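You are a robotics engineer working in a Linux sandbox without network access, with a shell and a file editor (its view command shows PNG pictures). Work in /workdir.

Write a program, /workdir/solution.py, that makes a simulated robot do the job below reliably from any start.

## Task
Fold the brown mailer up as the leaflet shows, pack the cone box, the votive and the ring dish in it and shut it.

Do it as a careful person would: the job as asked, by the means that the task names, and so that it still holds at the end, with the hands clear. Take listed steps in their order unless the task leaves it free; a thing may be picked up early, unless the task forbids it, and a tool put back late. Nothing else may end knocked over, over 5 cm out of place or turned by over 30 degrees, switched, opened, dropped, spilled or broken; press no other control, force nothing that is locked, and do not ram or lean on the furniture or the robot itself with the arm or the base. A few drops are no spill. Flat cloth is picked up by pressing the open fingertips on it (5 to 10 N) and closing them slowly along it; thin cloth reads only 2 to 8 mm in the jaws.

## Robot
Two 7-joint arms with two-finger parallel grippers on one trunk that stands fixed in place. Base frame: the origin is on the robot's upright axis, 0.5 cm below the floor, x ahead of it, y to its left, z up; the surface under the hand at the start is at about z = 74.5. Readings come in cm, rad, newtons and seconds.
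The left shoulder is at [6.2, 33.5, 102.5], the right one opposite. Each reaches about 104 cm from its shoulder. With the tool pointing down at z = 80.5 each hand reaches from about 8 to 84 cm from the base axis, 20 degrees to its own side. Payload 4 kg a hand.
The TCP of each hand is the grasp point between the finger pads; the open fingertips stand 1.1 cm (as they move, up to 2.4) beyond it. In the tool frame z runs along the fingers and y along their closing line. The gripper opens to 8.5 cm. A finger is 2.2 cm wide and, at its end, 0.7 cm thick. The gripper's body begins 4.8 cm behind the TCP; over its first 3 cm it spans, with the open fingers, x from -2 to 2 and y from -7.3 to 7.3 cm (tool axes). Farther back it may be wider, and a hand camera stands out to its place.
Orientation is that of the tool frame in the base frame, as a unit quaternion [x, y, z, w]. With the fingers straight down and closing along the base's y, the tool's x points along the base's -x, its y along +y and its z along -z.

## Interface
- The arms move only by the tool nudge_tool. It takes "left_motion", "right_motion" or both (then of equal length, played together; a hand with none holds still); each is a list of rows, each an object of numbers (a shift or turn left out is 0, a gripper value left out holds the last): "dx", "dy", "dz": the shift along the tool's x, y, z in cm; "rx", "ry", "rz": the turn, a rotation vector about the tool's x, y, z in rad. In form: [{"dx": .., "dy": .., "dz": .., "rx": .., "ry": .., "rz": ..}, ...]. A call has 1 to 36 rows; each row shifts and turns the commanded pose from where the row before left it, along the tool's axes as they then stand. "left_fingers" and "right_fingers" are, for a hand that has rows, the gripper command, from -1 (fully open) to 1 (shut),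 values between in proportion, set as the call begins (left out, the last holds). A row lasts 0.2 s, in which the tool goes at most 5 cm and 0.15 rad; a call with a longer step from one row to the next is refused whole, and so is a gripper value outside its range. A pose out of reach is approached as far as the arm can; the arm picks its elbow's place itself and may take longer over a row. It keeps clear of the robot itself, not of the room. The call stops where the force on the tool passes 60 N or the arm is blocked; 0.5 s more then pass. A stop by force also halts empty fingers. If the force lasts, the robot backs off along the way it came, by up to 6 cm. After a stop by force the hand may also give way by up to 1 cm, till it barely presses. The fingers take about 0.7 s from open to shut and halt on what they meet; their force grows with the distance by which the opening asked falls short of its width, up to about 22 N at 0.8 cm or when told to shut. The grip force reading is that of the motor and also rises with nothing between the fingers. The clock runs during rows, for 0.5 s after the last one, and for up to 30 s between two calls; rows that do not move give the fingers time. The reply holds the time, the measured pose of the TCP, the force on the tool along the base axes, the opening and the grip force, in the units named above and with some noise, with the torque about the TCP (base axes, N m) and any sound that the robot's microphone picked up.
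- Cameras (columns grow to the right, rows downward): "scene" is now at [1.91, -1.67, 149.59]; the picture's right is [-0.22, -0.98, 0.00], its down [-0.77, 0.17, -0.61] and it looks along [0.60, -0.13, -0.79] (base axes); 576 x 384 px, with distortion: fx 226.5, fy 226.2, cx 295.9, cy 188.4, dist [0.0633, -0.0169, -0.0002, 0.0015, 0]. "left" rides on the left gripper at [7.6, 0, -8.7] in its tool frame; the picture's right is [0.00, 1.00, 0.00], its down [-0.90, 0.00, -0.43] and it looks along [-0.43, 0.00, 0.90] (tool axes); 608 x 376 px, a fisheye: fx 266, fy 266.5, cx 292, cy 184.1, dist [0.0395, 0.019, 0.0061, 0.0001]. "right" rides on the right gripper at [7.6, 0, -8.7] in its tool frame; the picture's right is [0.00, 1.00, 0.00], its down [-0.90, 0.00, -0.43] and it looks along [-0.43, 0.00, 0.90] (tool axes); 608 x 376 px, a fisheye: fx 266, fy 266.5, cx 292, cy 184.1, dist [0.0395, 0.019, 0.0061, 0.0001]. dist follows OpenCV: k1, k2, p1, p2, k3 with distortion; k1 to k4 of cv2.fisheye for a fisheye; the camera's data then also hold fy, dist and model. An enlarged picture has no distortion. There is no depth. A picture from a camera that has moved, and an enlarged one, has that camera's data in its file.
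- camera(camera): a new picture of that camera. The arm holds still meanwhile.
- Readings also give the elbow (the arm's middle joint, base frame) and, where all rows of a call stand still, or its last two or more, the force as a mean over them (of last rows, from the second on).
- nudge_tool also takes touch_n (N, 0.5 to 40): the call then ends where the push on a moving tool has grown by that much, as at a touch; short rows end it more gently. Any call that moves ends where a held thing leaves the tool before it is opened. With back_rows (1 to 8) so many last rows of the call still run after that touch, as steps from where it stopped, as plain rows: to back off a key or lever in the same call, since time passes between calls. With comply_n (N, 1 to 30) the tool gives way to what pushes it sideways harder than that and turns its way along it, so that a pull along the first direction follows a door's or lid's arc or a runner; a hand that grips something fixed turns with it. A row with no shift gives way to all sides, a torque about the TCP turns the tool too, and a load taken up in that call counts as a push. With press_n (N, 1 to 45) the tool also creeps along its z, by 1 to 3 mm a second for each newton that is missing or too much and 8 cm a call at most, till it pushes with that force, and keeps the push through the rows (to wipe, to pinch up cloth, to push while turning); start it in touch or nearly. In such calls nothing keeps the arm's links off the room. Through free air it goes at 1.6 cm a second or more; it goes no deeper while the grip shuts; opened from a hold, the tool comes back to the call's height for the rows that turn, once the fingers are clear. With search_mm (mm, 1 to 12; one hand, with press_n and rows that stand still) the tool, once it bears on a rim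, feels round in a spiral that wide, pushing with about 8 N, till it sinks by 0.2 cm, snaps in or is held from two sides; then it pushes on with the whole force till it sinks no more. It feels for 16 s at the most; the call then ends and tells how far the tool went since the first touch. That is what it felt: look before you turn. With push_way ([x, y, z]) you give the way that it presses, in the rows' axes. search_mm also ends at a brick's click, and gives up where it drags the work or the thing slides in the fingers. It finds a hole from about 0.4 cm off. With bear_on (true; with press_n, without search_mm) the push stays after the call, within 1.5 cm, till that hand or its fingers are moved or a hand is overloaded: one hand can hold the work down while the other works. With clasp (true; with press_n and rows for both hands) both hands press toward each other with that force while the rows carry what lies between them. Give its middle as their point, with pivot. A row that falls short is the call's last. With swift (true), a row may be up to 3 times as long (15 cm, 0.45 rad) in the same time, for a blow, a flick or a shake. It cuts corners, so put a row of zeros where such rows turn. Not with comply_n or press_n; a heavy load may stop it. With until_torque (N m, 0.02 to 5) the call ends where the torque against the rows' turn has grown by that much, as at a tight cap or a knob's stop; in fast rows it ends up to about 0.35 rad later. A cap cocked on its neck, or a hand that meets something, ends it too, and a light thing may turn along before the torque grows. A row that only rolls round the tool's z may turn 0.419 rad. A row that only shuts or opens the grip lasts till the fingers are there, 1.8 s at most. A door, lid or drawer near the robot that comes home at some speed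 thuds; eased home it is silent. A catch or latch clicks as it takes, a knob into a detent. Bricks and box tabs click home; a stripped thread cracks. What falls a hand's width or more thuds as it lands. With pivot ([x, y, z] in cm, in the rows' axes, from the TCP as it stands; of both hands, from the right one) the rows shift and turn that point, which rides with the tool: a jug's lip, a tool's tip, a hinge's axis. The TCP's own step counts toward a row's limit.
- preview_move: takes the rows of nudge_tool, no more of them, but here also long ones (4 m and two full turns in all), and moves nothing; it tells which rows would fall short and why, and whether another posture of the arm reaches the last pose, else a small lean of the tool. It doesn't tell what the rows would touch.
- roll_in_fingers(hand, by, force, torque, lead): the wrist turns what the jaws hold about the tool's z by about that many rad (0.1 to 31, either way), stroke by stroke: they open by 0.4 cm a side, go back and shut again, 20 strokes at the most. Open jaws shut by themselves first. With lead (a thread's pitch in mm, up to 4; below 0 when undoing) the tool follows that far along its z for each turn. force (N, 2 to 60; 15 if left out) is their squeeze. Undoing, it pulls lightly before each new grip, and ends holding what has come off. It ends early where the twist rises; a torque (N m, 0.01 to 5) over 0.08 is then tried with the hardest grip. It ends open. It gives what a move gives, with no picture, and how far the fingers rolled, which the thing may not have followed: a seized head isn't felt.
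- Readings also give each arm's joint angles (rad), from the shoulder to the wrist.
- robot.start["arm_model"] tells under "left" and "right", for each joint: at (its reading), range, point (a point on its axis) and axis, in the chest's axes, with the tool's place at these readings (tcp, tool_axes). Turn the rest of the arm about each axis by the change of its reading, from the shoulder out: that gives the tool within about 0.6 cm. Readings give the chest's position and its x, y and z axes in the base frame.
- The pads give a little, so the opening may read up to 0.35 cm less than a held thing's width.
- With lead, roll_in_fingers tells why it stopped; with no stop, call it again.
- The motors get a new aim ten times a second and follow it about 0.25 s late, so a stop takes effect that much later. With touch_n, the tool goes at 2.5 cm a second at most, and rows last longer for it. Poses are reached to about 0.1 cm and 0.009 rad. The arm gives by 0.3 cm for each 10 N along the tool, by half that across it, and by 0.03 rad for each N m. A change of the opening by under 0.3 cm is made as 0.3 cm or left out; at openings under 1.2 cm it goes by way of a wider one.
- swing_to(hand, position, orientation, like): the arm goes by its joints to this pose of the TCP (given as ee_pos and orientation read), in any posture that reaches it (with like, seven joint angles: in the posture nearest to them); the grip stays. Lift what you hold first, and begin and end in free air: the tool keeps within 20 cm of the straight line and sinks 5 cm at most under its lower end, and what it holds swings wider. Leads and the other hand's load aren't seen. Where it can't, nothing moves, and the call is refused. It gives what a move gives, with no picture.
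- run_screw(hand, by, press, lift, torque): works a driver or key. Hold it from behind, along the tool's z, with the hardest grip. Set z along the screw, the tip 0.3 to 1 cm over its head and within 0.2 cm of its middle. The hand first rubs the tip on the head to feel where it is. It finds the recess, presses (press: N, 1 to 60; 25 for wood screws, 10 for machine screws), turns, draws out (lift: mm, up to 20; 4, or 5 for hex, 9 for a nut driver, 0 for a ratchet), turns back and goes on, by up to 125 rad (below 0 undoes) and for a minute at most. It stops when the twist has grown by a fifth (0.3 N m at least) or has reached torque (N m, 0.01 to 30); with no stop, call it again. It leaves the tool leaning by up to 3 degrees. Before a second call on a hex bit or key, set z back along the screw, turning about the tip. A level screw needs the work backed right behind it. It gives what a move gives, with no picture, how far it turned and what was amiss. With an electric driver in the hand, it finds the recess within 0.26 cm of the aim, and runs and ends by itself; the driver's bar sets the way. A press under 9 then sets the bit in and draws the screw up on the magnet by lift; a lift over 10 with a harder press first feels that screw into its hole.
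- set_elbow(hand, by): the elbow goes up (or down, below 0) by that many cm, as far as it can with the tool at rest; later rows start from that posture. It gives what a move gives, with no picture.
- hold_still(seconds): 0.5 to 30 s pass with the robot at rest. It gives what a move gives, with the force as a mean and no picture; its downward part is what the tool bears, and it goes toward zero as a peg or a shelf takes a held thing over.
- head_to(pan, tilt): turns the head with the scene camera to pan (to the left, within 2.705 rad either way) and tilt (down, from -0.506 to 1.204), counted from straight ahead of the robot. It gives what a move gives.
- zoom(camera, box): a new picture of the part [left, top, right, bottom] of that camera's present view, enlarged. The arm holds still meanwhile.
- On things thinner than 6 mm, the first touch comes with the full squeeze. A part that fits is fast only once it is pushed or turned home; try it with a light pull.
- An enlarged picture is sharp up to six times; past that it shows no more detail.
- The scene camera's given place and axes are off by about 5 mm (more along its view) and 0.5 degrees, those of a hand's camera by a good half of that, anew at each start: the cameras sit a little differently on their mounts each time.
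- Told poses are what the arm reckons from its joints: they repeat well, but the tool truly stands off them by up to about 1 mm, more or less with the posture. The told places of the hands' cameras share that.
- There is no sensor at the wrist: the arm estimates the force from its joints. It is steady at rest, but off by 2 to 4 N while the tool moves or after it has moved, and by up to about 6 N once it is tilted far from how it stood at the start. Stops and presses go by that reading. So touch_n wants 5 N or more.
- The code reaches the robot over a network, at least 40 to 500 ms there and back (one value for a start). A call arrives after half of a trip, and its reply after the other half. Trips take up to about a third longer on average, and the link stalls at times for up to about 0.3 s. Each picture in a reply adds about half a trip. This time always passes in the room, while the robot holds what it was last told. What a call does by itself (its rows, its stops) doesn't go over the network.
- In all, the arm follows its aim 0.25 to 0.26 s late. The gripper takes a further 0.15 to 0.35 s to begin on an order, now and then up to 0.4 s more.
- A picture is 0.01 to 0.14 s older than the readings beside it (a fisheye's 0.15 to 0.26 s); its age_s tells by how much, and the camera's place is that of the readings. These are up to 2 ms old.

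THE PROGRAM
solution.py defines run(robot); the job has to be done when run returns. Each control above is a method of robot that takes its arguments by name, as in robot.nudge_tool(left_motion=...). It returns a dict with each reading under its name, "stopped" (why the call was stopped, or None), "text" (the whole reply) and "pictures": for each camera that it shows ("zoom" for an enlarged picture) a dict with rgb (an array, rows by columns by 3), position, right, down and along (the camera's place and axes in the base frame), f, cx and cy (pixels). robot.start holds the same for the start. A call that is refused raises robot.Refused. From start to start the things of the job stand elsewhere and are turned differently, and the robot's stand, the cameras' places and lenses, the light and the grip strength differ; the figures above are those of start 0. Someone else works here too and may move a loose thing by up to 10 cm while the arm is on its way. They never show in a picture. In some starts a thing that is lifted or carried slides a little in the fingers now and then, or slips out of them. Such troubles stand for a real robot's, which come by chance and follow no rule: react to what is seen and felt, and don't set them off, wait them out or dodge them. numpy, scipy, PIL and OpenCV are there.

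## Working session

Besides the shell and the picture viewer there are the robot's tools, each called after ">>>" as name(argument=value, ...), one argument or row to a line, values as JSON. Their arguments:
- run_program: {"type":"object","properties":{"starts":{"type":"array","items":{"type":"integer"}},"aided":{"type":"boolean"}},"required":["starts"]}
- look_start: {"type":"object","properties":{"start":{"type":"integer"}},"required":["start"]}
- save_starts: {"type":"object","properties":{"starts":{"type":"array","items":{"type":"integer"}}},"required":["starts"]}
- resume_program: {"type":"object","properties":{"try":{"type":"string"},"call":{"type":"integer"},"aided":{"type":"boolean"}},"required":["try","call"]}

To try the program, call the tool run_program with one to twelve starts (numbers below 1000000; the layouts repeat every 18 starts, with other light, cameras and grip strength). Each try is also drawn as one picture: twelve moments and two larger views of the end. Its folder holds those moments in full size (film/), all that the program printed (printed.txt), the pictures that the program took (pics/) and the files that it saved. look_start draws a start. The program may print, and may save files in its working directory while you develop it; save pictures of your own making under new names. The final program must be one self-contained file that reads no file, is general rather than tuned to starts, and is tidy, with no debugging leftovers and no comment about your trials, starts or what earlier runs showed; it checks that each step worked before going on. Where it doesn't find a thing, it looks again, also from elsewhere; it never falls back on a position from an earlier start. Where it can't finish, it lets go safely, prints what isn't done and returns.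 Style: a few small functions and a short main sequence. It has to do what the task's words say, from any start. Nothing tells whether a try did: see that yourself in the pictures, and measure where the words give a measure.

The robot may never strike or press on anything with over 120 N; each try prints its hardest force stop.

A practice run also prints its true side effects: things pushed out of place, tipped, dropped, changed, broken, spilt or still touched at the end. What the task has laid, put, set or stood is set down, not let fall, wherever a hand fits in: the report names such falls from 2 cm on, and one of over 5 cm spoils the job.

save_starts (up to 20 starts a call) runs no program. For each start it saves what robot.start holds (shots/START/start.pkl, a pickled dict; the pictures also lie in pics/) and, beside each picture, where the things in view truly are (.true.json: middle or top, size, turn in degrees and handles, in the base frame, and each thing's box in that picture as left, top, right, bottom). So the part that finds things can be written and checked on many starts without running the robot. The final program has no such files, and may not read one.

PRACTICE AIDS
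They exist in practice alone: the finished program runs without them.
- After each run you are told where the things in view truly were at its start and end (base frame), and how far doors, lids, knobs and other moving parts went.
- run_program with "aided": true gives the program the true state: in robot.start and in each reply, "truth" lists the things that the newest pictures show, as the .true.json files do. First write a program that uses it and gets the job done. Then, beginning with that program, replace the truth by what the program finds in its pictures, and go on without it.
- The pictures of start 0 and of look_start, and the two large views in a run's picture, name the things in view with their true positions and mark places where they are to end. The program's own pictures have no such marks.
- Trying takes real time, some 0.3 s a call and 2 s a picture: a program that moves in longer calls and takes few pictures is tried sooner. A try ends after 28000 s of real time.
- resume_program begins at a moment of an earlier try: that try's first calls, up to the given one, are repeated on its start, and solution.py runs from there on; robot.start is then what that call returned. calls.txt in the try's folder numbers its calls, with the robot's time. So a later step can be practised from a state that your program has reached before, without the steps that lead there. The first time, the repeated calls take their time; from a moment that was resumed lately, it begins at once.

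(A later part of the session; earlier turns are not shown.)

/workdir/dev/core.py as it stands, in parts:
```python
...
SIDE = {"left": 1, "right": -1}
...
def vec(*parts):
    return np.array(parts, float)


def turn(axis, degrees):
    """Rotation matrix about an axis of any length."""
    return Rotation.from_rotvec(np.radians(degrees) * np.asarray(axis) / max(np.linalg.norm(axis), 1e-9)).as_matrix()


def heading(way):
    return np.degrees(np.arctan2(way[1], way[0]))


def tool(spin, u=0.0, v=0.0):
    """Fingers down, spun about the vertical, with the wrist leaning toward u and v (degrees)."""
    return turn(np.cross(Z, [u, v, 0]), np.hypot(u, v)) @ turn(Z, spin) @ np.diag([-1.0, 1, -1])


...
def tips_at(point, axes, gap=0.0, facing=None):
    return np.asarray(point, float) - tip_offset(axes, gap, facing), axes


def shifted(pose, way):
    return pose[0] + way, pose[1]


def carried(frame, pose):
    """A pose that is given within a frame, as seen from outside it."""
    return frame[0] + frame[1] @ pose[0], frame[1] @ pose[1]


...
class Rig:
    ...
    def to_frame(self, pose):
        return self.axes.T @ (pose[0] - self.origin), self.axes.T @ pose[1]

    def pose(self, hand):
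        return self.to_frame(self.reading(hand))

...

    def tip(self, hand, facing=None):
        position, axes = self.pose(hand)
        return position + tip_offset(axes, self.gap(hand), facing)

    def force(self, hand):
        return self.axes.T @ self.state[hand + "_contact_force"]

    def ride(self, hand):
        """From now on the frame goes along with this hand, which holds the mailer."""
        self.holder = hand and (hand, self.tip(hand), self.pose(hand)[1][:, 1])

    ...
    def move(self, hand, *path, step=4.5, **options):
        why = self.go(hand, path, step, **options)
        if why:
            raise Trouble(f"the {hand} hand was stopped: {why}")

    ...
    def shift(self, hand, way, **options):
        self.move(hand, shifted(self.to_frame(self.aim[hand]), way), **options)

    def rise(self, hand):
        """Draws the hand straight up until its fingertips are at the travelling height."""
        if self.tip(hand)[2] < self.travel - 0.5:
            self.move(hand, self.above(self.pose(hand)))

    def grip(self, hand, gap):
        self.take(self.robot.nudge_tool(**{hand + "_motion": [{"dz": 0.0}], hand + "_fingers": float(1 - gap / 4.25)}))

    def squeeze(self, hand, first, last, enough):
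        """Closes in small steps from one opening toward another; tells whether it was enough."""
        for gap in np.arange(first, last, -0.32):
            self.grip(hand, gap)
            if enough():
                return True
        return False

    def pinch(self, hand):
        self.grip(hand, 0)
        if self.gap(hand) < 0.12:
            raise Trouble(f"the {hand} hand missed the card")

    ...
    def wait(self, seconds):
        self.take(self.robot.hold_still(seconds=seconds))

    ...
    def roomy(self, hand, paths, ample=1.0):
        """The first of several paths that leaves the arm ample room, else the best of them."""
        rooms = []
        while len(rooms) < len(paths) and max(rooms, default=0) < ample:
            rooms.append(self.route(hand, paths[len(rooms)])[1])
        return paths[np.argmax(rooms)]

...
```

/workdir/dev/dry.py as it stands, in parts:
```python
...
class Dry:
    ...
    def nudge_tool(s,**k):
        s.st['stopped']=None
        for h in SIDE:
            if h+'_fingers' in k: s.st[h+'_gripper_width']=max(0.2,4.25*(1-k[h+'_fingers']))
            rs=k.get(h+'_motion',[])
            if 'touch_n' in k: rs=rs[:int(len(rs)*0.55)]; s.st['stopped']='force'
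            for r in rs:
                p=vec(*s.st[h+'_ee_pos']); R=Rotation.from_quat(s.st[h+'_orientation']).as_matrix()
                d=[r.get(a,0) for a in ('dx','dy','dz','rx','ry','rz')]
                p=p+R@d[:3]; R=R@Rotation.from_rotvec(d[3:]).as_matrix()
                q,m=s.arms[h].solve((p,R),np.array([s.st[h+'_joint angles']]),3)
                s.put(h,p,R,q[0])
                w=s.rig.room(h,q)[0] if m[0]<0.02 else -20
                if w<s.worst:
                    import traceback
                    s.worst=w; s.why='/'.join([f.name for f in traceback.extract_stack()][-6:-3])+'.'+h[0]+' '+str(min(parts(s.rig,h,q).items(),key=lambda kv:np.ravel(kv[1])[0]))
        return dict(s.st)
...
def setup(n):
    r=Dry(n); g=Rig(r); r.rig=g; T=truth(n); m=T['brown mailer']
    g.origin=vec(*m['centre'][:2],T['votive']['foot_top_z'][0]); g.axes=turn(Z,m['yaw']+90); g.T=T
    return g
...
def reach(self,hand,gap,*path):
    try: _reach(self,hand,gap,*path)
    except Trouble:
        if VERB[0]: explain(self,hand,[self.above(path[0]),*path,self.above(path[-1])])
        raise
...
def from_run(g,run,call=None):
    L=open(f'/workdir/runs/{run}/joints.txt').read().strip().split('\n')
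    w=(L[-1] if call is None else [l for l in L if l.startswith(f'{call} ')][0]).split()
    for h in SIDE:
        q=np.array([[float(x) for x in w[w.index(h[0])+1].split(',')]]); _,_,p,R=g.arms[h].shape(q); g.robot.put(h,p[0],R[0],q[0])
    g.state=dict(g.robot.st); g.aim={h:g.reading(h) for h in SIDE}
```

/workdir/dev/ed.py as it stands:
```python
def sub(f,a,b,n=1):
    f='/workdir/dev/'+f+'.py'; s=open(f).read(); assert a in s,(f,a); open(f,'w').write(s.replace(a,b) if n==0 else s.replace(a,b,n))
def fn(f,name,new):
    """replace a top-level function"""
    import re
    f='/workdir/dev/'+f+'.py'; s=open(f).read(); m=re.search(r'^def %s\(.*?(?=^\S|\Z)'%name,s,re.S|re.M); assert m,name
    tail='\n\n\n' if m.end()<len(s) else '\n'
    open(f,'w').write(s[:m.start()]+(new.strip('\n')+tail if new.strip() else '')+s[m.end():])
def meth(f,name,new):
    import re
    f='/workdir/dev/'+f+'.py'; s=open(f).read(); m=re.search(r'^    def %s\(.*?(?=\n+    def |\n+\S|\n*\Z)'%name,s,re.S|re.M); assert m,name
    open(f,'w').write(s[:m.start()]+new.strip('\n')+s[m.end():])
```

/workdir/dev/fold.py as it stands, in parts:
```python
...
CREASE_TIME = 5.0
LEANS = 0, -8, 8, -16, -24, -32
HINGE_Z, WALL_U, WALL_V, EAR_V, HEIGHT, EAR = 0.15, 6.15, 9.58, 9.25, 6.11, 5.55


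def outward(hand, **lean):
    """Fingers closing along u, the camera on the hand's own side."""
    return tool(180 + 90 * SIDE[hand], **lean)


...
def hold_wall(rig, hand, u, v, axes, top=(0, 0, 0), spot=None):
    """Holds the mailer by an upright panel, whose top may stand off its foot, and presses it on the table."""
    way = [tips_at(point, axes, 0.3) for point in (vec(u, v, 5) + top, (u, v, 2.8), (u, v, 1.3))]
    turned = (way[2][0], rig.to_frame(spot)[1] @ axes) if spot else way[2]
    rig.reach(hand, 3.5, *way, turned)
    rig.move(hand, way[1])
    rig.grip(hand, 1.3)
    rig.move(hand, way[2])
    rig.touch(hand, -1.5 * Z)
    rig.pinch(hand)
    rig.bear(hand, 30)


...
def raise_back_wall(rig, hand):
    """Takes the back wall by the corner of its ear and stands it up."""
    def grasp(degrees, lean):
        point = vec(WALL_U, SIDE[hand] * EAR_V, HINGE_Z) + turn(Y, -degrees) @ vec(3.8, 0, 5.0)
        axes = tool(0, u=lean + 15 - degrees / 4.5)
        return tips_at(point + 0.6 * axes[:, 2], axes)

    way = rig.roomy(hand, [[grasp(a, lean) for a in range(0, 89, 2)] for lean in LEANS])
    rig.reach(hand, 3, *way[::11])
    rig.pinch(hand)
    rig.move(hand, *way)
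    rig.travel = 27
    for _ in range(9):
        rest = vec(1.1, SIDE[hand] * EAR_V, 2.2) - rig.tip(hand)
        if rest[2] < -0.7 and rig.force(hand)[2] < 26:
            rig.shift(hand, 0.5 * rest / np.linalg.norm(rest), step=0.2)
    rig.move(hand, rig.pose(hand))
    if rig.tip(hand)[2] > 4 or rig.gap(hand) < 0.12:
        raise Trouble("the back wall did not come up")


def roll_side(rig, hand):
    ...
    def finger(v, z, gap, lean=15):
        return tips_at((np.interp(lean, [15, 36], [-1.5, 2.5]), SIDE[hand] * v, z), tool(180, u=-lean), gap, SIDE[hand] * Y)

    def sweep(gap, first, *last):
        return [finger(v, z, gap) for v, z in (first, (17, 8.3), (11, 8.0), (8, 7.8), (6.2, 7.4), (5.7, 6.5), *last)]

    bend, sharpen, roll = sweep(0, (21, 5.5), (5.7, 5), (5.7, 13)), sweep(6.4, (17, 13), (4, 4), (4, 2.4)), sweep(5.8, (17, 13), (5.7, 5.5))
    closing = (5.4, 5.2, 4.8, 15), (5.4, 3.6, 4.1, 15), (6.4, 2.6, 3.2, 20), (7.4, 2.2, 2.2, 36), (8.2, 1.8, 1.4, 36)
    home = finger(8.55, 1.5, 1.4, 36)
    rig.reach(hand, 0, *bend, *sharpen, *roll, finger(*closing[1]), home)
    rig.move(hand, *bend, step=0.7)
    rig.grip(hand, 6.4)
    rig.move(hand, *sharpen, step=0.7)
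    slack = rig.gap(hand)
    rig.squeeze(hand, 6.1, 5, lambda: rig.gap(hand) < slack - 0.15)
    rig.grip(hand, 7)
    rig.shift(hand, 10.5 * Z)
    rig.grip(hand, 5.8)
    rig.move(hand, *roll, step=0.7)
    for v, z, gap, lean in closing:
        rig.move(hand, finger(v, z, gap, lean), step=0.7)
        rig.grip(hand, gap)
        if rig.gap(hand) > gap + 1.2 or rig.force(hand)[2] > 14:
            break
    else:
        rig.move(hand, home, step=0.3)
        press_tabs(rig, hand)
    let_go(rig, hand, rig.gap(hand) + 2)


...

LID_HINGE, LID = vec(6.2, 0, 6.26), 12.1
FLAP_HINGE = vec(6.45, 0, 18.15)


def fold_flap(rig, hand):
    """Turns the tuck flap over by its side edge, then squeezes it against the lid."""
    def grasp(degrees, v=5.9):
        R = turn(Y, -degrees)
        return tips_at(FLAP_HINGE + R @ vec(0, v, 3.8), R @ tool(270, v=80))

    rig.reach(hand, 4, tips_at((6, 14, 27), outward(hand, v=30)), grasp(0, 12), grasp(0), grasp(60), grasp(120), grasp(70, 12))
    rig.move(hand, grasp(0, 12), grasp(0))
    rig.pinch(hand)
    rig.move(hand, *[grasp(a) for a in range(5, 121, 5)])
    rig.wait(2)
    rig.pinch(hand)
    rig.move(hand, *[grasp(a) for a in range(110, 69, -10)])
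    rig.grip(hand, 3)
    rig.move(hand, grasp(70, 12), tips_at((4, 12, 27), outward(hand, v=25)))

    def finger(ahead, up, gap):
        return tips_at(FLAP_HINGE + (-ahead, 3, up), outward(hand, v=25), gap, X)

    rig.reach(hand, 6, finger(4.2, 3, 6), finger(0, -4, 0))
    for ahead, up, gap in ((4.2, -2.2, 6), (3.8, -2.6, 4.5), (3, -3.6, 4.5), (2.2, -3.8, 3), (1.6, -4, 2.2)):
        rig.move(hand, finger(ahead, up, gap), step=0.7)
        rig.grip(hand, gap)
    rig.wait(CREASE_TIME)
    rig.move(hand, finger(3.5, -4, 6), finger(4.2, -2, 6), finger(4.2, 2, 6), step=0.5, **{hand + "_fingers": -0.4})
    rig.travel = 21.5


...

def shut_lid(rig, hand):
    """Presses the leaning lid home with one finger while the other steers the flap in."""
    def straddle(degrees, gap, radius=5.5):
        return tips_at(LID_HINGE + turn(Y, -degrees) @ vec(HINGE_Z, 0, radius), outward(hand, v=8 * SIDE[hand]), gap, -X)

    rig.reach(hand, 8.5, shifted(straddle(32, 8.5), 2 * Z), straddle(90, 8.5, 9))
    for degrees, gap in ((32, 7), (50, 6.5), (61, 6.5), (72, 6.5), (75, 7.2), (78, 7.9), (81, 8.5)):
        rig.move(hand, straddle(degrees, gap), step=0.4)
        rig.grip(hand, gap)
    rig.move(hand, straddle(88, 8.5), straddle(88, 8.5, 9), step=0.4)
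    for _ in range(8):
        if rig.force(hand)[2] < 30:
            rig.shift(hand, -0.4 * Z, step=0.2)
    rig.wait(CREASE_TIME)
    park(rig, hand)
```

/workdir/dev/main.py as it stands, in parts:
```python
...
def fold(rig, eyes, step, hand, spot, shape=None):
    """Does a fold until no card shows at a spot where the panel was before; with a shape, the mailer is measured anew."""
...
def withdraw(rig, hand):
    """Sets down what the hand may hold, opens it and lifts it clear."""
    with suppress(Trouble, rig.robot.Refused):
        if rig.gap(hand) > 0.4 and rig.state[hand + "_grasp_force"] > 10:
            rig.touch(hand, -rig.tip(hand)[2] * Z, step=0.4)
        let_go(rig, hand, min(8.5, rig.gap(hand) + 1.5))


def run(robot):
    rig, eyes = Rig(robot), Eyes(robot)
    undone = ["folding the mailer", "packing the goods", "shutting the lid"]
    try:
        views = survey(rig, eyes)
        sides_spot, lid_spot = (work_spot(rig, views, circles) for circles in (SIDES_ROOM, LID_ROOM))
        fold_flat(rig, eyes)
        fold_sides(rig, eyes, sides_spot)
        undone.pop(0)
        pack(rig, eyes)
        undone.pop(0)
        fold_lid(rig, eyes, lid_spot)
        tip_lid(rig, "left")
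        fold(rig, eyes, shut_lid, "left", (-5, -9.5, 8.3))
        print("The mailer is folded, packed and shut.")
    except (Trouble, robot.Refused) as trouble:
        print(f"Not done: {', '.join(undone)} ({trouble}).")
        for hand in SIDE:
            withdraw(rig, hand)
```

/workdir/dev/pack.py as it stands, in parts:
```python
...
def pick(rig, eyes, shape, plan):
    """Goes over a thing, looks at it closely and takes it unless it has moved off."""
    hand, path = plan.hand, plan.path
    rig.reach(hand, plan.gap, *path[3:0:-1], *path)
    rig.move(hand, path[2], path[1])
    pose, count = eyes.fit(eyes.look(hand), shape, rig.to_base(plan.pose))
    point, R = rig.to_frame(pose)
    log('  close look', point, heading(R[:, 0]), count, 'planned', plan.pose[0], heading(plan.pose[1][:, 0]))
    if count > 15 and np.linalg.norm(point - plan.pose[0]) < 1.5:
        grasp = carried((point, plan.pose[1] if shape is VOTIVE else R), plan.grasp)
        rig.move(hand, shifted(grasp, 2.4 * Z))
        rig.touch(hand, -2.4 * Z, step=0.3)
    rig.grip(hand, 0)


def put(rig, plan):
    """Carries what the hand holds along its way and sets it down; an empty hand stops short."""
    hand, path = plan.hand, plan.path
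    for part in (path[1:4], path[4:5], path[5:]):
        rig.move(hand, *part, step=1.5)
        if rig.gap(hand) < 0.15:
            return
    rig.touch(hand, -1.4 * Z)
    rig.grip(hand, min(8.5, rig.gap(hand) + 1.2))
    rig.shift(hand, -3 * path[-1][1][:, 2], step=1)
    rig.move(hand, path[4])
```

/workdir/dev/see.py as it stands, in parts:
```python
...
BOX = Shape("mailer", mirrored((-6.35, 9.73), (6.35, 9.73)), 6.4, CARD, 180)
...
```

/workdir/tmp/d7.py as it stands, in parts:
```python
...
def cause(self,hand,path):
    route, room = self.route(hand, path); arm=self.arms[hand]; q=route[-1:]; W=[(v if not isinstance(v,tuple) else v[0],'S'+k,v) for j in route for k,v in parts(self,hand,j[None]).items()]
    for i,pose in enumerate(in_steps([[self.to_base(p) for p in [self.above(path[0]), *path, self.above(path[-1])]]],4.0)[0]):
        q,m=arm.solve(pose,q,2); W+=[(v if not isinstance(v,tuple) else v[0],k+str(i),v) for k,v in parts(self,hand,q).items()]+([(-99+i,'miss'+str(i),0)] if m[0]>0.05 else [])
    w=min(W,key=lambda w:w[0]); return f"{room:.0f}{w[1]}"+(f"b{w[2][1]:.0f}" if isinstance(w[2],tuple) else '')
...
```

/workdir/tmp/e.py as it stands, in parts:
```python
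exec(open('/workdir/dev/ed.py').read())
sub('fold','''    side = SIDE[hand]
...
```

```bash
cd /workdir; sed -i 's/in_steps(\[\[\(.*\)\]\],4.0)\[0\]/in_steps([\1],4.0)/' tmp/d7.py; ls runs/073_start50 runs/073_start50/pics | head -12 | tr '\n' ' '; cat > tmp/d8.py <<'EOF'
import sys; sys.argv=sys.argv[:1]
exec(open('/workdir/tmp/d7.py').read())
g=setup(14); print(g.origin, heading(g.axes[:,0]))
from_run(g,'073_start50',200); g.travel=27
print(g.tip('left'),g.tip('right'), heading(g.pose('right')[1][:,1])-90)
a=heading(g.pose('right')[1][:,1])-90; g.axes=g.axes@turn(Z,a); g.origin=g.origin+g.axes@(g.tip('right')-(1.2,-9.3,2.9)); print(g.origin, heading(g.axes[:,0]))
for name,axes in dict(a=turn(Z,8)@tool(0,u=-12),b=turn(Z,8)@tool(180,u=-25),c=turn(Z,8)@tool(0,u=-20),d=turn(Z,8)@tool(180,u=-32)).items():
    way=[tips_at((2.2,8.7,z),axes,0.3) for z in (5,2.8,1.3)]
    out=[name,cause(g,'left',way)]
    for yaw in (0,5,10,15):
        spot=vec(53,-4,g.origin[2]),turn(Z,yaw)
        out+=['|',cause(g,'left',[*way,(way[2][0], g.to_frame(spot)[1] @ axes)]),cause(g,'left',[*way,carried(g.to_frame(spot),way[2])])]
    print(*out)
EOF
python3 tmp/d8.py
```

```text
runs/073_start50: calls.txt film film.png joints.txt log.txt pics printed.txt solution.py  runs/073_start50/pics: 000_left.json [ 51.  -18.6  74.2] -35.0
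[-4.25  3.28 27.33] [ 2.99 -9.38  4.26] 0.1973643144224866
[ 52.39 -19.68  75.56] -34.802635685577506
a 2other8b15 | -4play20 2other8b15 | 2other18b11 2other8b15 | -20miss21 2other8b15 | -1play21 2other8b15
b 2other7b14 | 1other14b7 2other7b14 | -1other14b7 2other7b14 | -2other15b7 2other7b14 | -3other16b7 2other7b14
c 1other7b15 | 0other14b11 1other7b15 | 0other14b11 1other7b15 | -1other15b7 1other7b15 | -1other16b7 1other7b15
d 3other7b14 | 1other13b8 3other7b14 | -0other14b7 3other7b14 | -2other15b7 3other7b14 | -3other16b7 3other7b14
```

```bash
cd /workdir; cat > tmp/e1.py <<'EOF'
exec(open('/workdir/dev/ed.py').read())
sub('fold','''    turned = (way[2][0], rig.to_frame(spot)[1] @ axes) if spot else way[2]
    rig.reach(hand, 3.5, *way, turned)
''','''    drawn = carried(rig.to_frame(spot), way[2]) if spot else way[2]
    rig.reach(hand, 3.5, *rig.roomy(hand, [[*way, drawn], [*way, (way[2][0], drawn[1])]]))
''')
s=open('/workdir/dev/fold.py').read()
a=s.index('''
    def finger(ahead, up, gap):'''); b=s.index('    rig.travel = 21.5')
s=s[:a]+'''    way = [tips_at(FLAP_HINGE + (-ahead, 3, up), outward(hand, v=25)) for ahead, up in ((4.6, 3), (4.6, -2), (3.5, -3.3))]
    rig.reach(hand, 0, *way)
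    rig.move(hand, *way, step=0.7)
    rig.wait(CREASE_TIME)
    rig.move(hand, *way[::-1], step=0.7)
'''+s[b:]
s=s.replace('then squeezes it against the lid.','then presses it on, leaving it the spring that will hold the lid shut.')
open('/workdir/dev/fold.py','w').write(s)
fn('fold','shut_lid','''
def shut_lid(rig, hand):
    """Presses the leaning lid home with one finger while the other steers the flap in; ends looking across the lid."""
    def straddle(degrees, gap):
        return tips_at(LID_HINGE + turn(Y, -degrees) @ vec(HINGE_Z, 0, 5.5), outward(hand, v=8 * SIDE[hand]), gap, -X)

    away = straddle(15, 8.5), tips_at((-4, 13 * SIDE[hand], 13), outward(hand, v=25 * SIDE[hand]), 8.5)
    rig.reach(hand, 8.5, shifted(straddle(32, 8.5), 2 * Z), straddle(90, 8.5), *away)
    for degrees, gap in ((32, 7), (50, 6.5), (61, 6.5), (72, 6.5), (75, 7.2), (78, 7.9), (81, 8.5)):
        rig.move(hand, straddle(degrees, gap), step=0.4)
        rig.grip(hand, gap)
    for _ in range(10):
        if rig.force(hand)[2] < 20:
            rig.shift(hand, -0.5 * Z, step=0.2)
    rig.wait(2 * CREASE_TIME)
    rig.move(hand, straddle(81, 8.5), step=0.15)
    rig.move(hand, *away)
''')
sub('fold','away = straddle(15, 8.5), tips_at((-4, 13','away = shifted(straddle(81, 8.5), 6 * Z), tips_at((-3.5, 13')
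sub('fold','LID_HINGE, LID = vec(6.2, 0, 6.26), 12.1\nFLAP_HINGE = vec(6.45, 0, 18.15)\n\n\n','')
sub('fold','''6.11, 5.55
''','''6.11, 5.55
LID_HINGE, FLAP_HINGE = vec(6.2, 0, 6.26), vec(6.45, 0, 18.15)
''')
sub('main','(-5, -9.5, 8.3))','(-4.5, -8.5, 7.4), BOX)')
sub('core','''    def tip(self''','''    def holds(self, hand, newtons=3.5):
        return self.gap(hand) > 0.12 and self.state[hand + "_grasp_force"] > newtons

    def tip(self''')
sub('core','''        if self.gap(hand) < 0.12:
            raise''','''        if not self.holds(hand):
            raise''')
sub('fold','or rig.gap(hand) < 0.12:','or not rig.holds(hand):')
sub('pack','''step=0.3)
    rig.grip(hand, 0)
''','''step=0.3)
        if not rig.squeeze(hand, plan.gap - 1.2, 3, lambda: rig.holds(hand, 7)):
            rig.grip(hand, 0)
''')
sub('pack','takes it unless it has moved off.','takes it unless it has moved off: a rim firmly, a whole thing gently.')
sub('pack','if rig.gap(hand) < 0.15:','if not rig.holds(hand):')
sub('main','if rig.gap(hand) > 0.4 and rig.state[hand + "_grasp_force"] > 10:','if rig.holds(hand) and rig.gap(hand) > 0.4:')
sub('dry',"s.st[h+'_gripper_width']=max(0.2,4.25*(1-k[h+'_fingers']))","s.st[h+'_gripper_width']=max(0.2,4.25*(1-k[h+'_fingers'])); s.st[h+'_grasp_force']=20")
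EOF
python3 tmp/e1.py; dev/d18
```

```text
0 [47 -16] > [53 -5] 5 S[53 -8]5 roll_side.r 0.2 (other, (0.2, 15, 11.0)); 
1 [36 -20] > [47 -9] 5 S[47 -9]5 roll_side.r 0.2 (other, (0.2, 15, 11.0)); worst -0.1 fold_front_ear/reach/rise.r ('wall', (-0.1, 3.0))
2 [40 -21] > [53 -6] 5 S[53 -6]5 roll_side.r 0.2 (other, (0.2, 15, 11.0)); pick.r 0.3 (wall, (0.3, 7.0)); 
3 [48 -6] > [53 -4] 5 S[53 -4]5 roll_side.r 0.2 (other, (0.2, 15, 11.0)); 
4 [46 -16] > [53 -9] 5 S[53 -9]5 roll_side.r 0.2 (other, (0.2, 15, 11.0)); 
5 [45 -10] > [53 -4] 5 S[53 -4]5 roll_side.r 0.2 (other, (0.2, 15, 11.0)); 
6 [40 -19] > [53 -13] 5 S[50 -13]5 roll_side.r 0.2 (other, (0.2, 15, 11.0)); pick.r 0.3 (mast, (0.3, 2.0)); 
7 [47 -19] > [53 -4] 5 S[53 -4]5 roll_side.r 0.2 (other, (0.2, 15, 11.0)); [cone r [-3 -43] y92 l15 STAGE [-13 0]] 
8 [33 -9] > [52 -13] 5 S[49 -12]0 roll_side.r 0.2 (other, (0.2, 15, 11.0)); 
9 [43 -7] > [53 -6] 5 S[53 -6]5 roll_side.r 0.2 (other, (0.2, 15, 11.0)); 
10 [55 20] > [56 10] 5 S[56 12]15 roll_side.r 0.2 (other, (0.2, 15, 11.0)); 
11 [43 -7] > [53 -4] 5 S[53 -4]5 roll_side.r 0.2 (other, (0.2, 15, 11.0)); 
12 [56 2] > [53 -4] 5 S[53 -2]5 roll_side.r 0.2 (other, (0.2, 15, 11.0)); worst -0.5 roll_side/press_tabs/shift.r ('bar', (-0.5, 3.0))
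13 [56 2] > [53 -4] 5 S[53 -4]5 roll_side.r -3.2 (mast, (-3.2, 3.0)); [ring r [17 -21] y22 l10 STAGE [-3 -17]] worst -3.2 roll_side/let_go/rise.r ('mast', (-3.2, 3.0))
14 [51 -19] > [53 -4] 5 S[53 -4]5 roll_side.r 0.2 (other, (0.2, 15, 11.0)); [cone r [-8 -40] y38 l10 STAGE [-3 -17]] 
15 [52 -12] > [53 -4] 5 S[53 -4]5 roll_side.r 0.2 (other, (0.2, 15, 11.0)); 
16 [38 -25] > [54 -13] 5 S[53 -16]5 roll_side.r 0.2 (other, (0.2, 15, 11.0)); 
17 [44 -16] > [53 -4] 5 S[53 -4]5 roll_side.r 0.2 (other, (0.2, 15, 11.0)); 
```

```bash
cd /workdir; cat > tmp/e1.py <<'EOF'
exec(open('/workdir/dev/ed.py').read())
sub('fold','    home = finger(8.55, 1.5, 1.4, 36)\n','    home, away = finger(8.55, 1.5, 1.4, 36), finger(7.7, 8, 3)\n')
sub('fold','finger(*closing[1]), home)','finger(*closing[1]), home, away)')
sub('fold','let_go(rig, hand, rig.gap(hand) + 2)','let_go(rig, hand, rig.gap(hand) + 2, away)')
fn('fold','let_go','''
def let_go(rig, hand, gap=0.0, away=None):
    if rig.holder and rig.holder[0] == hand:
        rig.ride(None)
    rig.move(hand, rig.pose(hand))
    rig.grip(hand, gap)
    if away:
        rig.move(hand, away)
    rig.rise(hand)
''')
sub('core','float(1 - gap / 4.25)','max(-1.0, float(1 - gap / 4.25))')
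sub('main','min(8.5, rig.gap(hand) + 1.5)','rig.gap(hand) + 1.5')
sub('pack','min(8.5, rig.gap(hand) + 1.2)','rig.gap(hand) + 1.2')
EOF
python3 tmp/e1.py; python3 tmp/d7.py 13; dev/b t7
```

```text
13 [56.  2.] > [53. -4.] 5 S[53. -4.]5 roll_side.r -20.0 (miss, 0.05); [ring r [ 17. -21.] y22 l10 STAGE [ -3. -17.]] 
```

>>> run_program(
  starts=[37,38,42,46,48,50,58,59,63,67,69,71],
  aided=true,
)

```text
start 37: the program ran to its end; ended at 541 s after 239 calls; force stops 0; side effects: none; picture: runs/082_start37/film.png
truly, at the start (base frame, cm): brown mailer middle [36.2, -20.2, 73.2], turned -128.0 degrees; cone box middle [62.1, -47.1, 74.1], turned -87.0 degrees; brown mailer inside top [36.5, -20.5, 73.4], turned -128.0 degrees; votive middle [62.3, -8.5, 74.2], turned -137.0 degrees; ring dish middle [40.0, -49.4, 74.0], turned 12.0 degrees; brown mailer left front ear middle [36.3, -5.2, 73.2], turned to -0.0 degrees (shut 90.0, open 0.0); brown mailer left wall top middle [46.0, -7.5, 73.2], turned to 0.0 degrees (shut 90.0, open 0.0); brown mailer left outer wall middle [43.9, -10.2, 73.2], turned to 0.0 degrees (shut 90.0, open 0.0); brown mailer left inner wall middle [48.0, -4.9, 73.2], turned to 0.0 degrees (shut 90.0, open 0.0); drain pin middle [44.1, 13.1, 75.9], turned -99.0 degrees; brown mailer right lid wing middle [44.2, -39.9, 73.2], turned to 0.0 degrees (shut 90.0, open 0.0); drain pin middle [48.9, 12.4, 75.9], turned -99.0 degrees; brown mailer right back ear middle [36.0, -35.3, 73.2], turned to 0.0 degrees (shut 90.0, open 0.0); brown mailer front wall middle [28.9, -14.6, 73.2], turned to 0.0 degrees (shut 90.0, open 0.0); pin block middle [48.9, 12.4, 74.2], turned -99.0 degrees; drain pin middle [53.6,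 11.7, 75.9], turned -99.0 degrees
truly, at the end (base frame, cm): brown mailer middle [48.2, -9.1, 73.2], turned -88.0 degrees; cone box middle [62.1, -47.1, 74.1], turned -87.0 degrees; brown mailer inside top [48.6, -9.0, 73.4], turned -88.0 degrees; ring dish middle [40.0, -49.4, 74.0], turned 12.0 degrees; brown mailer right front ear middle [44.2, -18.8, 76.8], turned to 82.6 degrees (shut 90.0, open 0.0); brown mailer right back ear middle [54.9, -18.2, 77.2], turned to 87.4 degrees (shut 90.0, open 0.0); brown mailer right outer wall middle [48.7, -21.7, 73.2], turned to 0.1 degrees (shut 90.0, open 0.0); brown mailer right lid wing middle [63.6, -19.2, 81.7], turned to -0.1 degrees (shut 90.0, open 0.0); brown mailer right wall top middle [48.8, -25.1, 73.2], turned to -0.1 degrees (shut 90.0, open 0.0); brown mailer right inner wall middle [48.9, -28.4, 73.2], turned to -0.0 degrees (shut 90.0, open 0.0); brown mailer front wall middle [41.2, -9.3, 76.1], turned to 73.8 degrees (shut 90.0, open 0.0); brown mailer lid middle [63.1, -8.5, 81.6], turned to -0.2 degrees (shut 90.0, open 0.0); brown mailer back wall middle [56.5, -8.7, 75.4], turned to 43.9 degrees (shut 90.0, open 0.0); brown mailer left lid wing middle [62.7, 2.2, 81.7], turned to 0.0 degrees (shut 90.0, open 0.0); brown mailer left inner wall middle [47.5, 7.6, 79.6], turned to 29.3 degrees (shut 90.0, open 0.0); brown mailer tuck flap middle [69.3, -8.2, 87.6], turned to 0.0 degrees (shut 90.0, open 0.0)
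truly, parts that move: brown mailer left front ear turns from 90 (shut) to 0 (open) degrees: -0 at the start, -6.1 to 150.8 on the way, 87.5 at the end; brown mailer left wall top turns from 90 (shut) to 0 (open) degrees: 0 at the start, 0 to 9.2 on the way, 1.1 at the end; brown mailer left outer wall turns from 90 (shut) to 0 (open) degrees: 0 at the start, 0 to 76.1 on the way, 32.4 at the end; brown mailer left inner wall turns from 90 (shut) to 0 (open) degrees: 0 at the start, 0 to 58.7 on the way, 29.3 at the end; brown mailer right lid wing turns from 90 (shut) to 0 (open) degrees: 0 at the start, -0.1 to 0 on the way, -0.1 at the end; brown mailer right back ear turns from 90 (shut) to 0 (open) degrees: 0 at the start, 0 to 156.5 on the way, 87.4 at the end; brown mailer front wall turns from 90 (shut) to 0 (open) degrees: 0 at the start, 0 to 137.7 on the way, 73.8 at the end; brown mailer left back ear turns from 90 (shut) to 0 (open) degrees: 0 at the start, 0 to 154.8 on the way, 90.5 at the end
Not done: folding the mailer, packing the goods, shutting the lid (the right hand was stopped: stopped in row 5 (right hand): the arm was blocked; the commanded pose is now the measured one).

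start 38: the program ran to its end; ended at 929 s after 365 calls; force stops 0; side effects: none; picture: runs/082_start38/film.png
truly, at the start (base frame, cm): brown mailer middle [39.8, -21.0, 73.8], turned -97.0 degrees; cone box middle [55.8, -46.1, 74.6], turned 127.0 degrees; brown mailer inside top [40.2, -21.1, 73.9], turned -97.0 degrees; votive middle [68.1, 9.2, 74.7], turned 174.0 degrees; ring dish middle [70.2, -41.7, 74.5], turned -87.0 degrees; brown mailer left inner wall middle [42.0, -1.8, 73.8], turned to 0.0 degrees (shut 90.0, open 0.0); brown mailer left wall top middle [41.7, -5.1, 73.8], turned to 0.0 degrees (shut 90.0, open 0.0); drain pin middle [43.6, 15.3, 76.4], turned -88.0 degrees; brown mailer left outer wall middle [41.3, -8.5, 73.8], turned to 0.0 degrees (shut 90.0, open 0.0); brown mailer left front ear middle [32.2, -8.1, 73.8], turned to -0.0 degrees (shut 90.0, open 0.0); brown mailer right front ear middle [29.4, -31.9, 73.8], turned to -0.0 degrees (shut 90.0, open 0.0); drain pin middle [48.4, 15.5, 76.4], turned -88.0 degrees; brown mailer right wall top middle [38.0, -37.0, 73.8], turned to 0.0 degrees (shut 90.0, open 0.0); brown mailer right inner wall middle [37.6, -40.3, 73.8], turned to 0.0 degrees (shut 90.0, open 0.0); brown mailer right outer wall middle [38.4, -33.6, 73.8], turned to 0.0 degrees (shut 90.0, open 0.0); pin block middle [48.4, 15.5, 74.7], turned -88.0 degrees
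truly, at the end (base frame, cm): brown mailer middle [54.1, -5.1, 73.8], turned -84.0 degrees; cone box middle [55.8, -46.1, 74.6], turned 127.0 degrees; brown mailer inside top [54.5, -5.1, 73.9], turned -84.0 degrees; votive middle [68.1, 9.2, 74.7], turned 174.0 degrees; ring dish middle [63.8, -36.9, 74.5], turned -86.0 degrees; brown mailer left lid wing middle [59.3, 6.1, 86.0], turned to 0.0 degrees (shut 90.0, open 0.0); brown mailer tuck flap middle [60.5, -4.5, 94.6], turned to -0.0 degrees (shut 90.0, open 0.0); brown mailer left wall top middle [53.2, 4.1, 79.9], turned to 92.4 degrees (shut 90.0, open 0.0); drain pin middle [53.2, 15.6, 76.4], turned -88.0 degrees; drain pin middle [48.4, 15.5, 76.4], turned -88.0 degrees; drain pin middle [43.6, 15.3, 76.4], turned -88.0 degrees; planter core middle [54.1, 23.2, 75.8], turned 92.0 degrees; brown mailer lid middle [60.3, -4.5, 85.9], turned to -1.0 degrees (shut 90.0, open 0.0); brown mailer right lid wing middle [61.4, -15.2, 86.0], turned to 0.1 degrees (shut 90.0, open 0.0); planter core middle [46.1, 22.9, 75.8], turned 92.0 degrees; pin block middle [48.4, 15.5, 74.7], turned -88.0 degrees
truly, parts that move: brown mailer left inner wall turns from 90 (shut) to 0 (open) degrees: 0 at the start, 0 to 119.2 on the way, 86.9 at the end; brown mailer left wall top turns from 90 (shut) to 0 (open) degrees: 0 at the start, 0 to 93.8 on the way, 92.4 at the end; brown mailer left outer wall turns from 90 (shut) to 0 (open) degrees: 0 at the start, 0 to 90.5 on the way, 89.6 at the end; brown mailer left front ear turns from 90 (shut) to 0 (open) degrees: -0 at the start, -3.4 to 148.8 on the way, 89.5 at the end; brown mailer right front ear turns from 90 (shut) to 0 (open) degrees: -0 at the start, -3.4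 to 147.2 on the way, 89.5 at the end; brown mailer right wall top turns from 90 (shut) to 0 (open) degrees: 0 at the start, 0 to 94.9 on the way, 89.8 at the end; brown mailer right inner wall turns from 90 (shut) to 0 (open) degrees: 0 at the start, 0 to 113.5 on the way, 89.5 at the end; brown mailer right outer wall turns from 90 (shut) to 0 (open) degrees: 0 at the start, 0 to 90.4 on the way, 89.5 at the end
Not done: packing the goods, shutting the lid (the right hand was stopped: stopped in row 2 (right hand): the arm was blocked (upper arm on something outside); the commanded pose is now the measured one).

start 42: the program ran to its end; ended at 567 s after 208 calls; force stops 1, the hardest at 100 N; side effects: none; picture: runs/082_start42/film.png
truly, at the start (base frame, cm): brown mailer middle [39.6, -19.4, 75.1], turned -88.0 degrees; cone box middle [50.7, -41.0, 76.0], turned 99.0 degrees; brown mailer inside top [40.0, -19.4, 75.3], turned -88.0 degrees; votive middle [56.5, 5.1, 76.1], turned 164.0 degrees; ring dish middle [59.7, -38.9, 75.9], turned 136.0 degrees; brown mailer right front ear middle [31.0, -31.7, 75.1], turned to -0.0 degrees (shut 90.0, open 0.0); brown mailer left wall top middle [39.1, -3.4, 75.1], turned to 0.0 degrees (shut 90.0, open 0.0); brown mailer left outer wall middle [39.2, -6.8, 75.1], turned to 0.0 degrees (shut 90.0, open 0.0); brown mailer right outer wall middle [40.1, -32.0, 75.1], turned to 0.0 degrees (shut 90.0, open 0.0); brown mailer left inner wall middle [38.9, 0.0, 75.1], turned to 0.0 degrees (shut 90.0, open 0.0); brown mailer right wall top middle [40.2, -35.4, 75.1], turned to 0.0 degrees (shut 90.0, open 0.0); brown mailer left front ear middle [30.1, -7.7, 75.1], turned to -0.0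 degrees (shut 90.0, open 0.0); brown mailer right inner wall middle [40.3, -38.7, 75.1], turned to 0.0 degrees (shut 90.0, open 0.0); brown mailer left back ear middle [48.3, -7.1, 75.1], turned to 0.0 degrees (shut 90.0, open 0.0); brown mailer front wall middle [30.5, -19.7, 75.1], turned to 0.0 degrees (shut 90.0, open 0.0); brown mailer right back ear middle [49.1, -31.1, 75.1], turned to 0.0 degrees (shut 90.0, open 0.0)
truly, at the end (base frame, cm): brown mailer middle [52.6, -13.0, 75.1], turned -79.0 degrees; cone box middle [55.6, -40.4, 76.0], turned 63.0 degrees; brown mailer inside top [52.9, -12.9, 75.3], turned -79.0 degrees; votive middle [56.5, 5.1, 76.1], turned 164.0 degrees; ring dish middle [61.4, -39.4, 75.9], turned 131.0 degrees; brown mailer left inner wall middle [49.7, 2.6, 82.4], turned to 24.7 degrees (shut 90.0, open 0.0); brown mailer left lid wing middle [65.2, 0.2, 83.7], turned to 0.0 degrees (shut 90.0, open 0.0); brown mailer tuck flap middle [73.1, -9.2, 89.7], turned to 0.2 degrees (shut 90.0, open 0.0); brown mailer left back ear middle [57.1, -2.9, 79.1], turned to 92.9 degrees (shut 90.0, open 0.0); brown mailer left wall top middle [49.9, 1.2, 79.4], turned to 0.9 degrees (shut 90.0, open 0.0); brown mailer lid middle [67.1, -10.3, 83.6], turned to 0.0 degrees (shut 90.0, open 0.0); brown mailer left front ear middle [46.9, -4.5, 78.5], turned to 87.4 degrees (shut 90.0, open 0.0); brown mailer left outer wall middle [50.4, -1.3, 77.1], turned to 41.2 degrees (shut 90.0, open 0.0); brown mailer right lid wing middle [69.1, -20.8, 83.7], turned to 0.0 degrees (shut 90.0, open 0.0); brown mailer right inner wall middle [56.1, -32.1, 75.1], turned to -0.0 degrees (shut 90.0, open 0.0); brown mailer front wall middle [46.0, -14.2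, 78.1], turned to 79.4 degrees (shut 90.0, open 0.0)
truly, parts that move: brown mailer right front ear turns from 90 (shut) to 0 (open) degrees: -0 at the start, -3.6 to 151.5 on the way, 87.9 at the end; brown mailer left wall top turns from 90 (shut) to 0 (open) degrees: 0 at the start, 0 to 10.5 on the way, 0.9 at the end; brown mailer left outer wall turns from 90 (shut) to 0 (open) degrees: 0 at the start, 0 to 85.8 on the way, 41.2 at the end; brown mailer right outer wall turns from 90 (shut) to 0 (open) degrees: 0 at the start, 0 to 0.7 on the way, 0 at the end; brown mailer left inner wall turns from 90 (shut) to 0 (open) degrees: 0 at the start, 0 to 51.9 on the way, 24.7 at the end; brown mailer right wall top turns from 90 (shut) to 0 (open) degrees: 0 at the start, 0 to 0 on the way, -0 at the end; brown mailer left front ear turns from 90 (shut) to 0 (open) degrees: -0 at the start, -3.6 to 150.1 on the way, 87.4 at the end; brown mailer right inner wall turns from 90 (shut) to 0 (open) degrees: 0 at the start, 0 to 0 on the way, -0 at the end
Not done: folding the mailer, packing the goods, shutting the lid (the right hand was stopped: stopped in row 7 (right hand): the force on the tool passed its limit at 100 N (the readings are from after the stop); the commanded pose is now the measured one).

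start 46: the program ran to its end; ended at 476 s after 177 calls; force stops 0; side effects: none; picture: runs/082_start46/film.png
truly, at the start (base frame, cm): brown mailer middle [55.3, 20.2, 74.1], turned -71.0 degrees; cone box middle [76.7, 5.9, 75.0], turned 61.0 degrees; brown mailer inside top [55.7, 20.3, 74.3], turned -71.0 degrees; votive middle [57.6, 50.2, 75.1], turned -74.0 degrees; ring dish middle [89.3, 14.1, 74.9], turned 92.0 degrees; brown mailer right inner wall middle [61.5, 1.8, 74.1], turned to 0.0 degrees (shut 90.0, open 0.0); brown mailer right front ear middle [50.5, 5.9, 74.1], turned to -0.0 degrees (shut 90.0, open 0.0); brown mailer right wall top middle [60.4, 5.0, 74.1], turned to 0.0 degrees (shut 90.0, open 0.0); brown mailer right outer wall middle [59.3, 8.2, 74.1], turned to 0.0 degrees (shut 90.0, open 0.0); drain pin middle [37.7, 47.4, 76.8], turned -58.0 degrees; drain pin middle [41.7, 49.9, 76.8], turned -58.0 degrees; brown mailer left inner wall middle [49.2, 38.5, 74.1], turned to 0.0 degrees (shut 90.0, open 0.0); drain pin middle [45.8, 52.5, 76.8], turned -58.0 degrees; brown mailer left wall top middle [50.2, 35.4, 74.1], turned to 0.0 degrees (shut 90.0, open 0.0); pin block middle [41.7, 49.9, 75.1], turned -58.0 degrees; brown mailer left outer wall middle [51.3, 32.2, 74.1], turned to 0.0 degrees (shut 90.0, open 0.0)
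truly, at the end (base frame, cm): brown mailer middle [56.2, 20.4, 77.2], turned -77.0 degrees; cone box middle [81.2, 3.4, 75.0], turned 62.0 degrees; brown mailer inside top [56.6, 20.5, 77.1], turned -77.0 degrees; votive middle [57.6, 50.2, 75.1], turned -74.0 degrees; ring dish middle [89.3, 14.1, 74.9], turned 92.0 degrees; brown mailer front wall middle [52.0, 19.4, 83.1], turned to 78.8 degrees (shut 90.0, open 0.0); brown mailer right front ear middle [54.7, 7.7, 83.0], turned to -1.0 degrees (shut 90.0, open 0.0); brown mailer left front ear middle [52.3, 29.1, 82.1], turned to 87.2 degrees (shut 90.0, open 0.0); brown mailer left inner wall middle [56.1, 36.6, 83.5], turned to 23.7 degrees (shut 90.0, open 0.0); brown mailer right outer wall middle [59.2, 8.1, 77.2], turned to 0.6 degrees (shut 90.0, open 0.0); brown mailer left wall top middle [55.0, 34.9, 80.9], turned to 0.9 degrees (shut 90.0, open 0.0); brown mailer right wall top middle [60.0, 4.8, 77.3], turned to -0.0 degrees (shut 90.0, open 0.0); brown mailer left outer wall middle [54.4, 32.2, 78.9], turned to 42.3 degrees (shut 90.0, open 0.0); brown mailer right back ear middle [66.4, 13.2, 76.9], turned to 86.8 degrees (shut 90.0, open 0.0); brown mailer right inner wall middle [60.8, 1.6, 77.3], turned to 0.0 degrees (shut 90.0, open 0.0); brown mailer left back ear middle [62.1, 31.3, 76.9], turned to 91.0 degrees (shut 90.0, open 0.0)
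truly, parts that move: brown mailer right inner wall turns from 90 (shut) to 0 (open) degrees: 0 at the start, 0 to 0 on the way, 0 at the end; brown mailer right front ear turns from 90 (shut) to 0 (open) degrees: -0 at the start, -3.7 to 0.1 on the way, -1 at the end; brown mailer right wall top turns from 90 (shut) to 0 (open) degrees: 0 at the start, 0 to 0 on the way, -0 at the end; brown mailer right outer wall turns from 90 (shut) to 0 (open) degrees: 0 at the start, 0 to 0.8 on the way, 0.6 at the end; brown mailer left inner wall turns from 90 (shut) to 0 (open) degrees: 0 at the start, 0 to 49.1 on the way, 23.7 at the end; brown mailer left wall top turns from 90 (shut) to 0 (open) degrees: 0 at the start, -0.1 to 10.6 on the way, 0.9 at the end; brown mailer left outer wall turns from 90 (shut) to 0 (open) degrees: 0 at the start, 0 to 86.1 on the way, 42.3 at the end; brown mailer left back ear turns from 90 (shut) to 0 (open) degrees: 0 at the start, 0 to 156.2 on the way, 91 at the end
Not done: folding the mailer, packing the goods, shutting the lid (the back wall did not come up).

start 48: the program ran to its end; ended at 1448 s after 593 calls; force stops 0; side effects: none; picture: runs/082_start48/film.png
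truly, at the start (base frame, cm): brown mailer middle [56.0, 1.7, 73.5], turned -73.0 degrees; cone box middle [81.6, -19.0, 74.3], turned 134.0 degrees; brown mailer inside top [56.4, 1.8, 73.6], turned -73.0 degrees; votive middle [70.2, 28.9, 74.4], turned 32.0 degrees; ring dish middle [56.6, -31.7, 74.2], turned -4.0 degrees; brown mailer right front ear middle [50.8, -12.4, 73.5], turned to -0.0 degrees (shut 90.0, open 0.0); drain pin middle [45.5, 30.9, 76.1], turned -76.0 degrees; drain pin middle [50.2, 32.1, 76.1], turned -76.0 degrees; brown mailer left inner wall middle [50.5, 20.2, 73.5], turned to 0.0 degrees (shut 90.0, open 0.0); drain pin middle [54.8, 33.3, 76.1], turned -76.0 degrees; brown mailer right inner wall middle [61.5, -16.9, 73.5], turned to 0.0 degrees (shut 90.0, open 0.0); brown mailer right wall top middle [60.6, -13.7, 73.5], turned to 0.0 degrees (shut 90.0, open 0.0); brown mailer left wall top middle [51.5, 17.0, 73.5], turned to 0.0 degrees (shut 90.0, open 0.0); brown mailer right outer wall middle [59.6, -10.5, 73.5], turned to 0.0 degrees (shut 90.0, open 0.0); pin block middle [50.2, 32.1, 74.4], turned -76.0 degrees; brown mailer left outer wall middle [52.4, 13.8, 73.5], turned to 0.0 degrees (shut 90.0, open 0.0)
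truly, at the end (base frame, cm): brown mailer left wall top middle [53.8, 5.4, 79.6], turned to 92.6 degrees (shut 90.0, open 0.0); brown mailer left front ear middle [50.4, 4.9, 76.5], turned to 89.5 degrees (shut 90.0, open 0.0); brown mailer left lid wing middle [53.9, 4.5, 77.1], turned to 92.0 degrees (shut 90.0, open 0.0); brown mailer left outer wall middle [53.7, 5.8, 76.6], turned to 89.6 degrees (shut 90.0, open 0.0); brown mailer left inner wall middle [53.8, 5.1, 76.6], turned to 86.7 degrees (shut 90.0, open 0.0); brown mailer lid middle [55.2, -3.7, 79.4], turned to 91.0 degrees (shut 90.0, open 0.0); brown mailer front wall middle [49.0, -4.7, 76.5], turned to 89.1 degrees (shut 90.0, open 0.0); brown mailer tuck flap middle [49.3, -4.6, 76.4], turned to 88.6 degrees (shut 90.0, open 0.0); brown mailer back wall middle [61.2, -2.8, 76.6], turned to 91.3 degrees (shut 90.0, open 0.0); brown mailer right wall top middle [56.5, -12.9, 79.6], turned to 84.6 degrees (shut 90.0, open 0.0); brown mailer right lid wing middle [56.4, -12.1, 77.1], turned to 90.3 degrees (shut 90.0, open 0.0); brown mailer right inner wall middle [56.5, -12.5, 76.7], turned to 94.7 degrees (shut 90.0, open 0.0); brown mailer right outer wall middle [56.6, -13.2, 76.6], turned to 89.6 degrees (shut 90.0, open 0.0); pin block middle [50.2, 32.1, 74.4], turned -76.0 degrees; planter core middle [46.4, 38.9, 75.5], turned 104.0 degrees; planter core middle [38.6, 36.9, 75.5], turned 104.0 degrees
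truly, parts that move: brown mailer right front ear turns from 90 (shut) to 0 (open) degrees: -0 at the start, -2.9 to 147.1 on the way, 89.5 at the end; brown mailer left inner wall turns from 90 (shut) to 0 (open) degrees: 0 at the start, 0 to 109.4 on the way, 86.7 at the end; brown mailer right inner wall turns from 90 (shut) to 0 (open) degrees: 0 at the start, 0 to 127.9 on the way, 94.7 at the end; brown mailer right wall top turns from 90 (shut) to 0 (open) degrees: 0 at the start, 0 to 90 on the way, 84.6 at the end; brown mailer left wall top turns from 90 (shut) to 0 (open) degrees: 0 at the start, -0.4 to 94 on the way, 92.6 at the end; brown mailer right outer wall turns from 90 (shut) to 0 (open) degrees: 0 at the start, -0.1 to 90.5 on the way, 89.6 at the end; brown mailer left outer wall turns from 90 (shut) to 0 (open) degrees: 0 at the start, 0 to 90.4 on the way, 89.6 at the end; brown mailer left front ear turns from 90 (shut) to 0 (open) degrees: -0 at the start, -2.9 to 148.4 on the way, 89.5 at the end
The mailer is folded, packed and shut.

start 50: the program ran to its end; ended at 862 s after 362 calls; force stops 0; side effects: none; picture: runs/082_start50/film.png
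truly, at the start (base frame, cm): brown mailer middle [51.0, -18.6, 74.6], turned -125.0 degrees; cone box middle [48.5, -44.4, 75.4], turned -47.0 degrees; brown mailer inside top [51.3, -18.8, 74.7], turned -125.0 degrees; votive middle [74.3, -0.1, 75.5], turned 149.0 degrees; ring dish middle [58.8, -47.3, 75.3], turned 133.0 degrees; brown mailer right lid wing middle [59.7, -38.0, 74.6], turned to 0.0 degrees (shut 90.0, open 0.0); brown mailer right back ear middle [51.4, -33.6, 74.6], turned to 0.0 degrees (shut 90.0, open 0.0); brown mailer right inner wall middle [39.8, -34.4, 74.6], turned to 0.0 degrees (shut 90.0, open 0.0); brown mailer front wall middle [43.5, -13.3, 74.6], turned to 0.0 degrees (shut 90.0, open 0.0); brown mailer left front ear middle [50.6, -3.6, 74.6], turned to -0.0 degrees (shut 90.0, open 0.0); brown mailer right wall top middle [41.7, -31.7, 74.6], turned to 0.0 degrees (shut 90.0, open 0.0); brown mailer right outer wall middle [43.6, -28.9, 74.6], turned to 0.0 degrees (shut 90.0, open 0.0); brown mailer lid middle [65.9, -29.2, 74.6], turned to -0.0 degrees (shut 90.0, open 0.0); brown mailer back wall middle [58.5, -23.9, 74.6], turned to -0.0 degrees (shut 90.0, open 0.0); brown mailer tuck flap middle [72.9, -34.2, 74.6], turned to -0.0 degrees (shut 90.0, open 0.0); brown mailer right front ear middle [36.6, -23.1, 74.6], turned to -0.0 degrees (shut 90.0, open 0.0)
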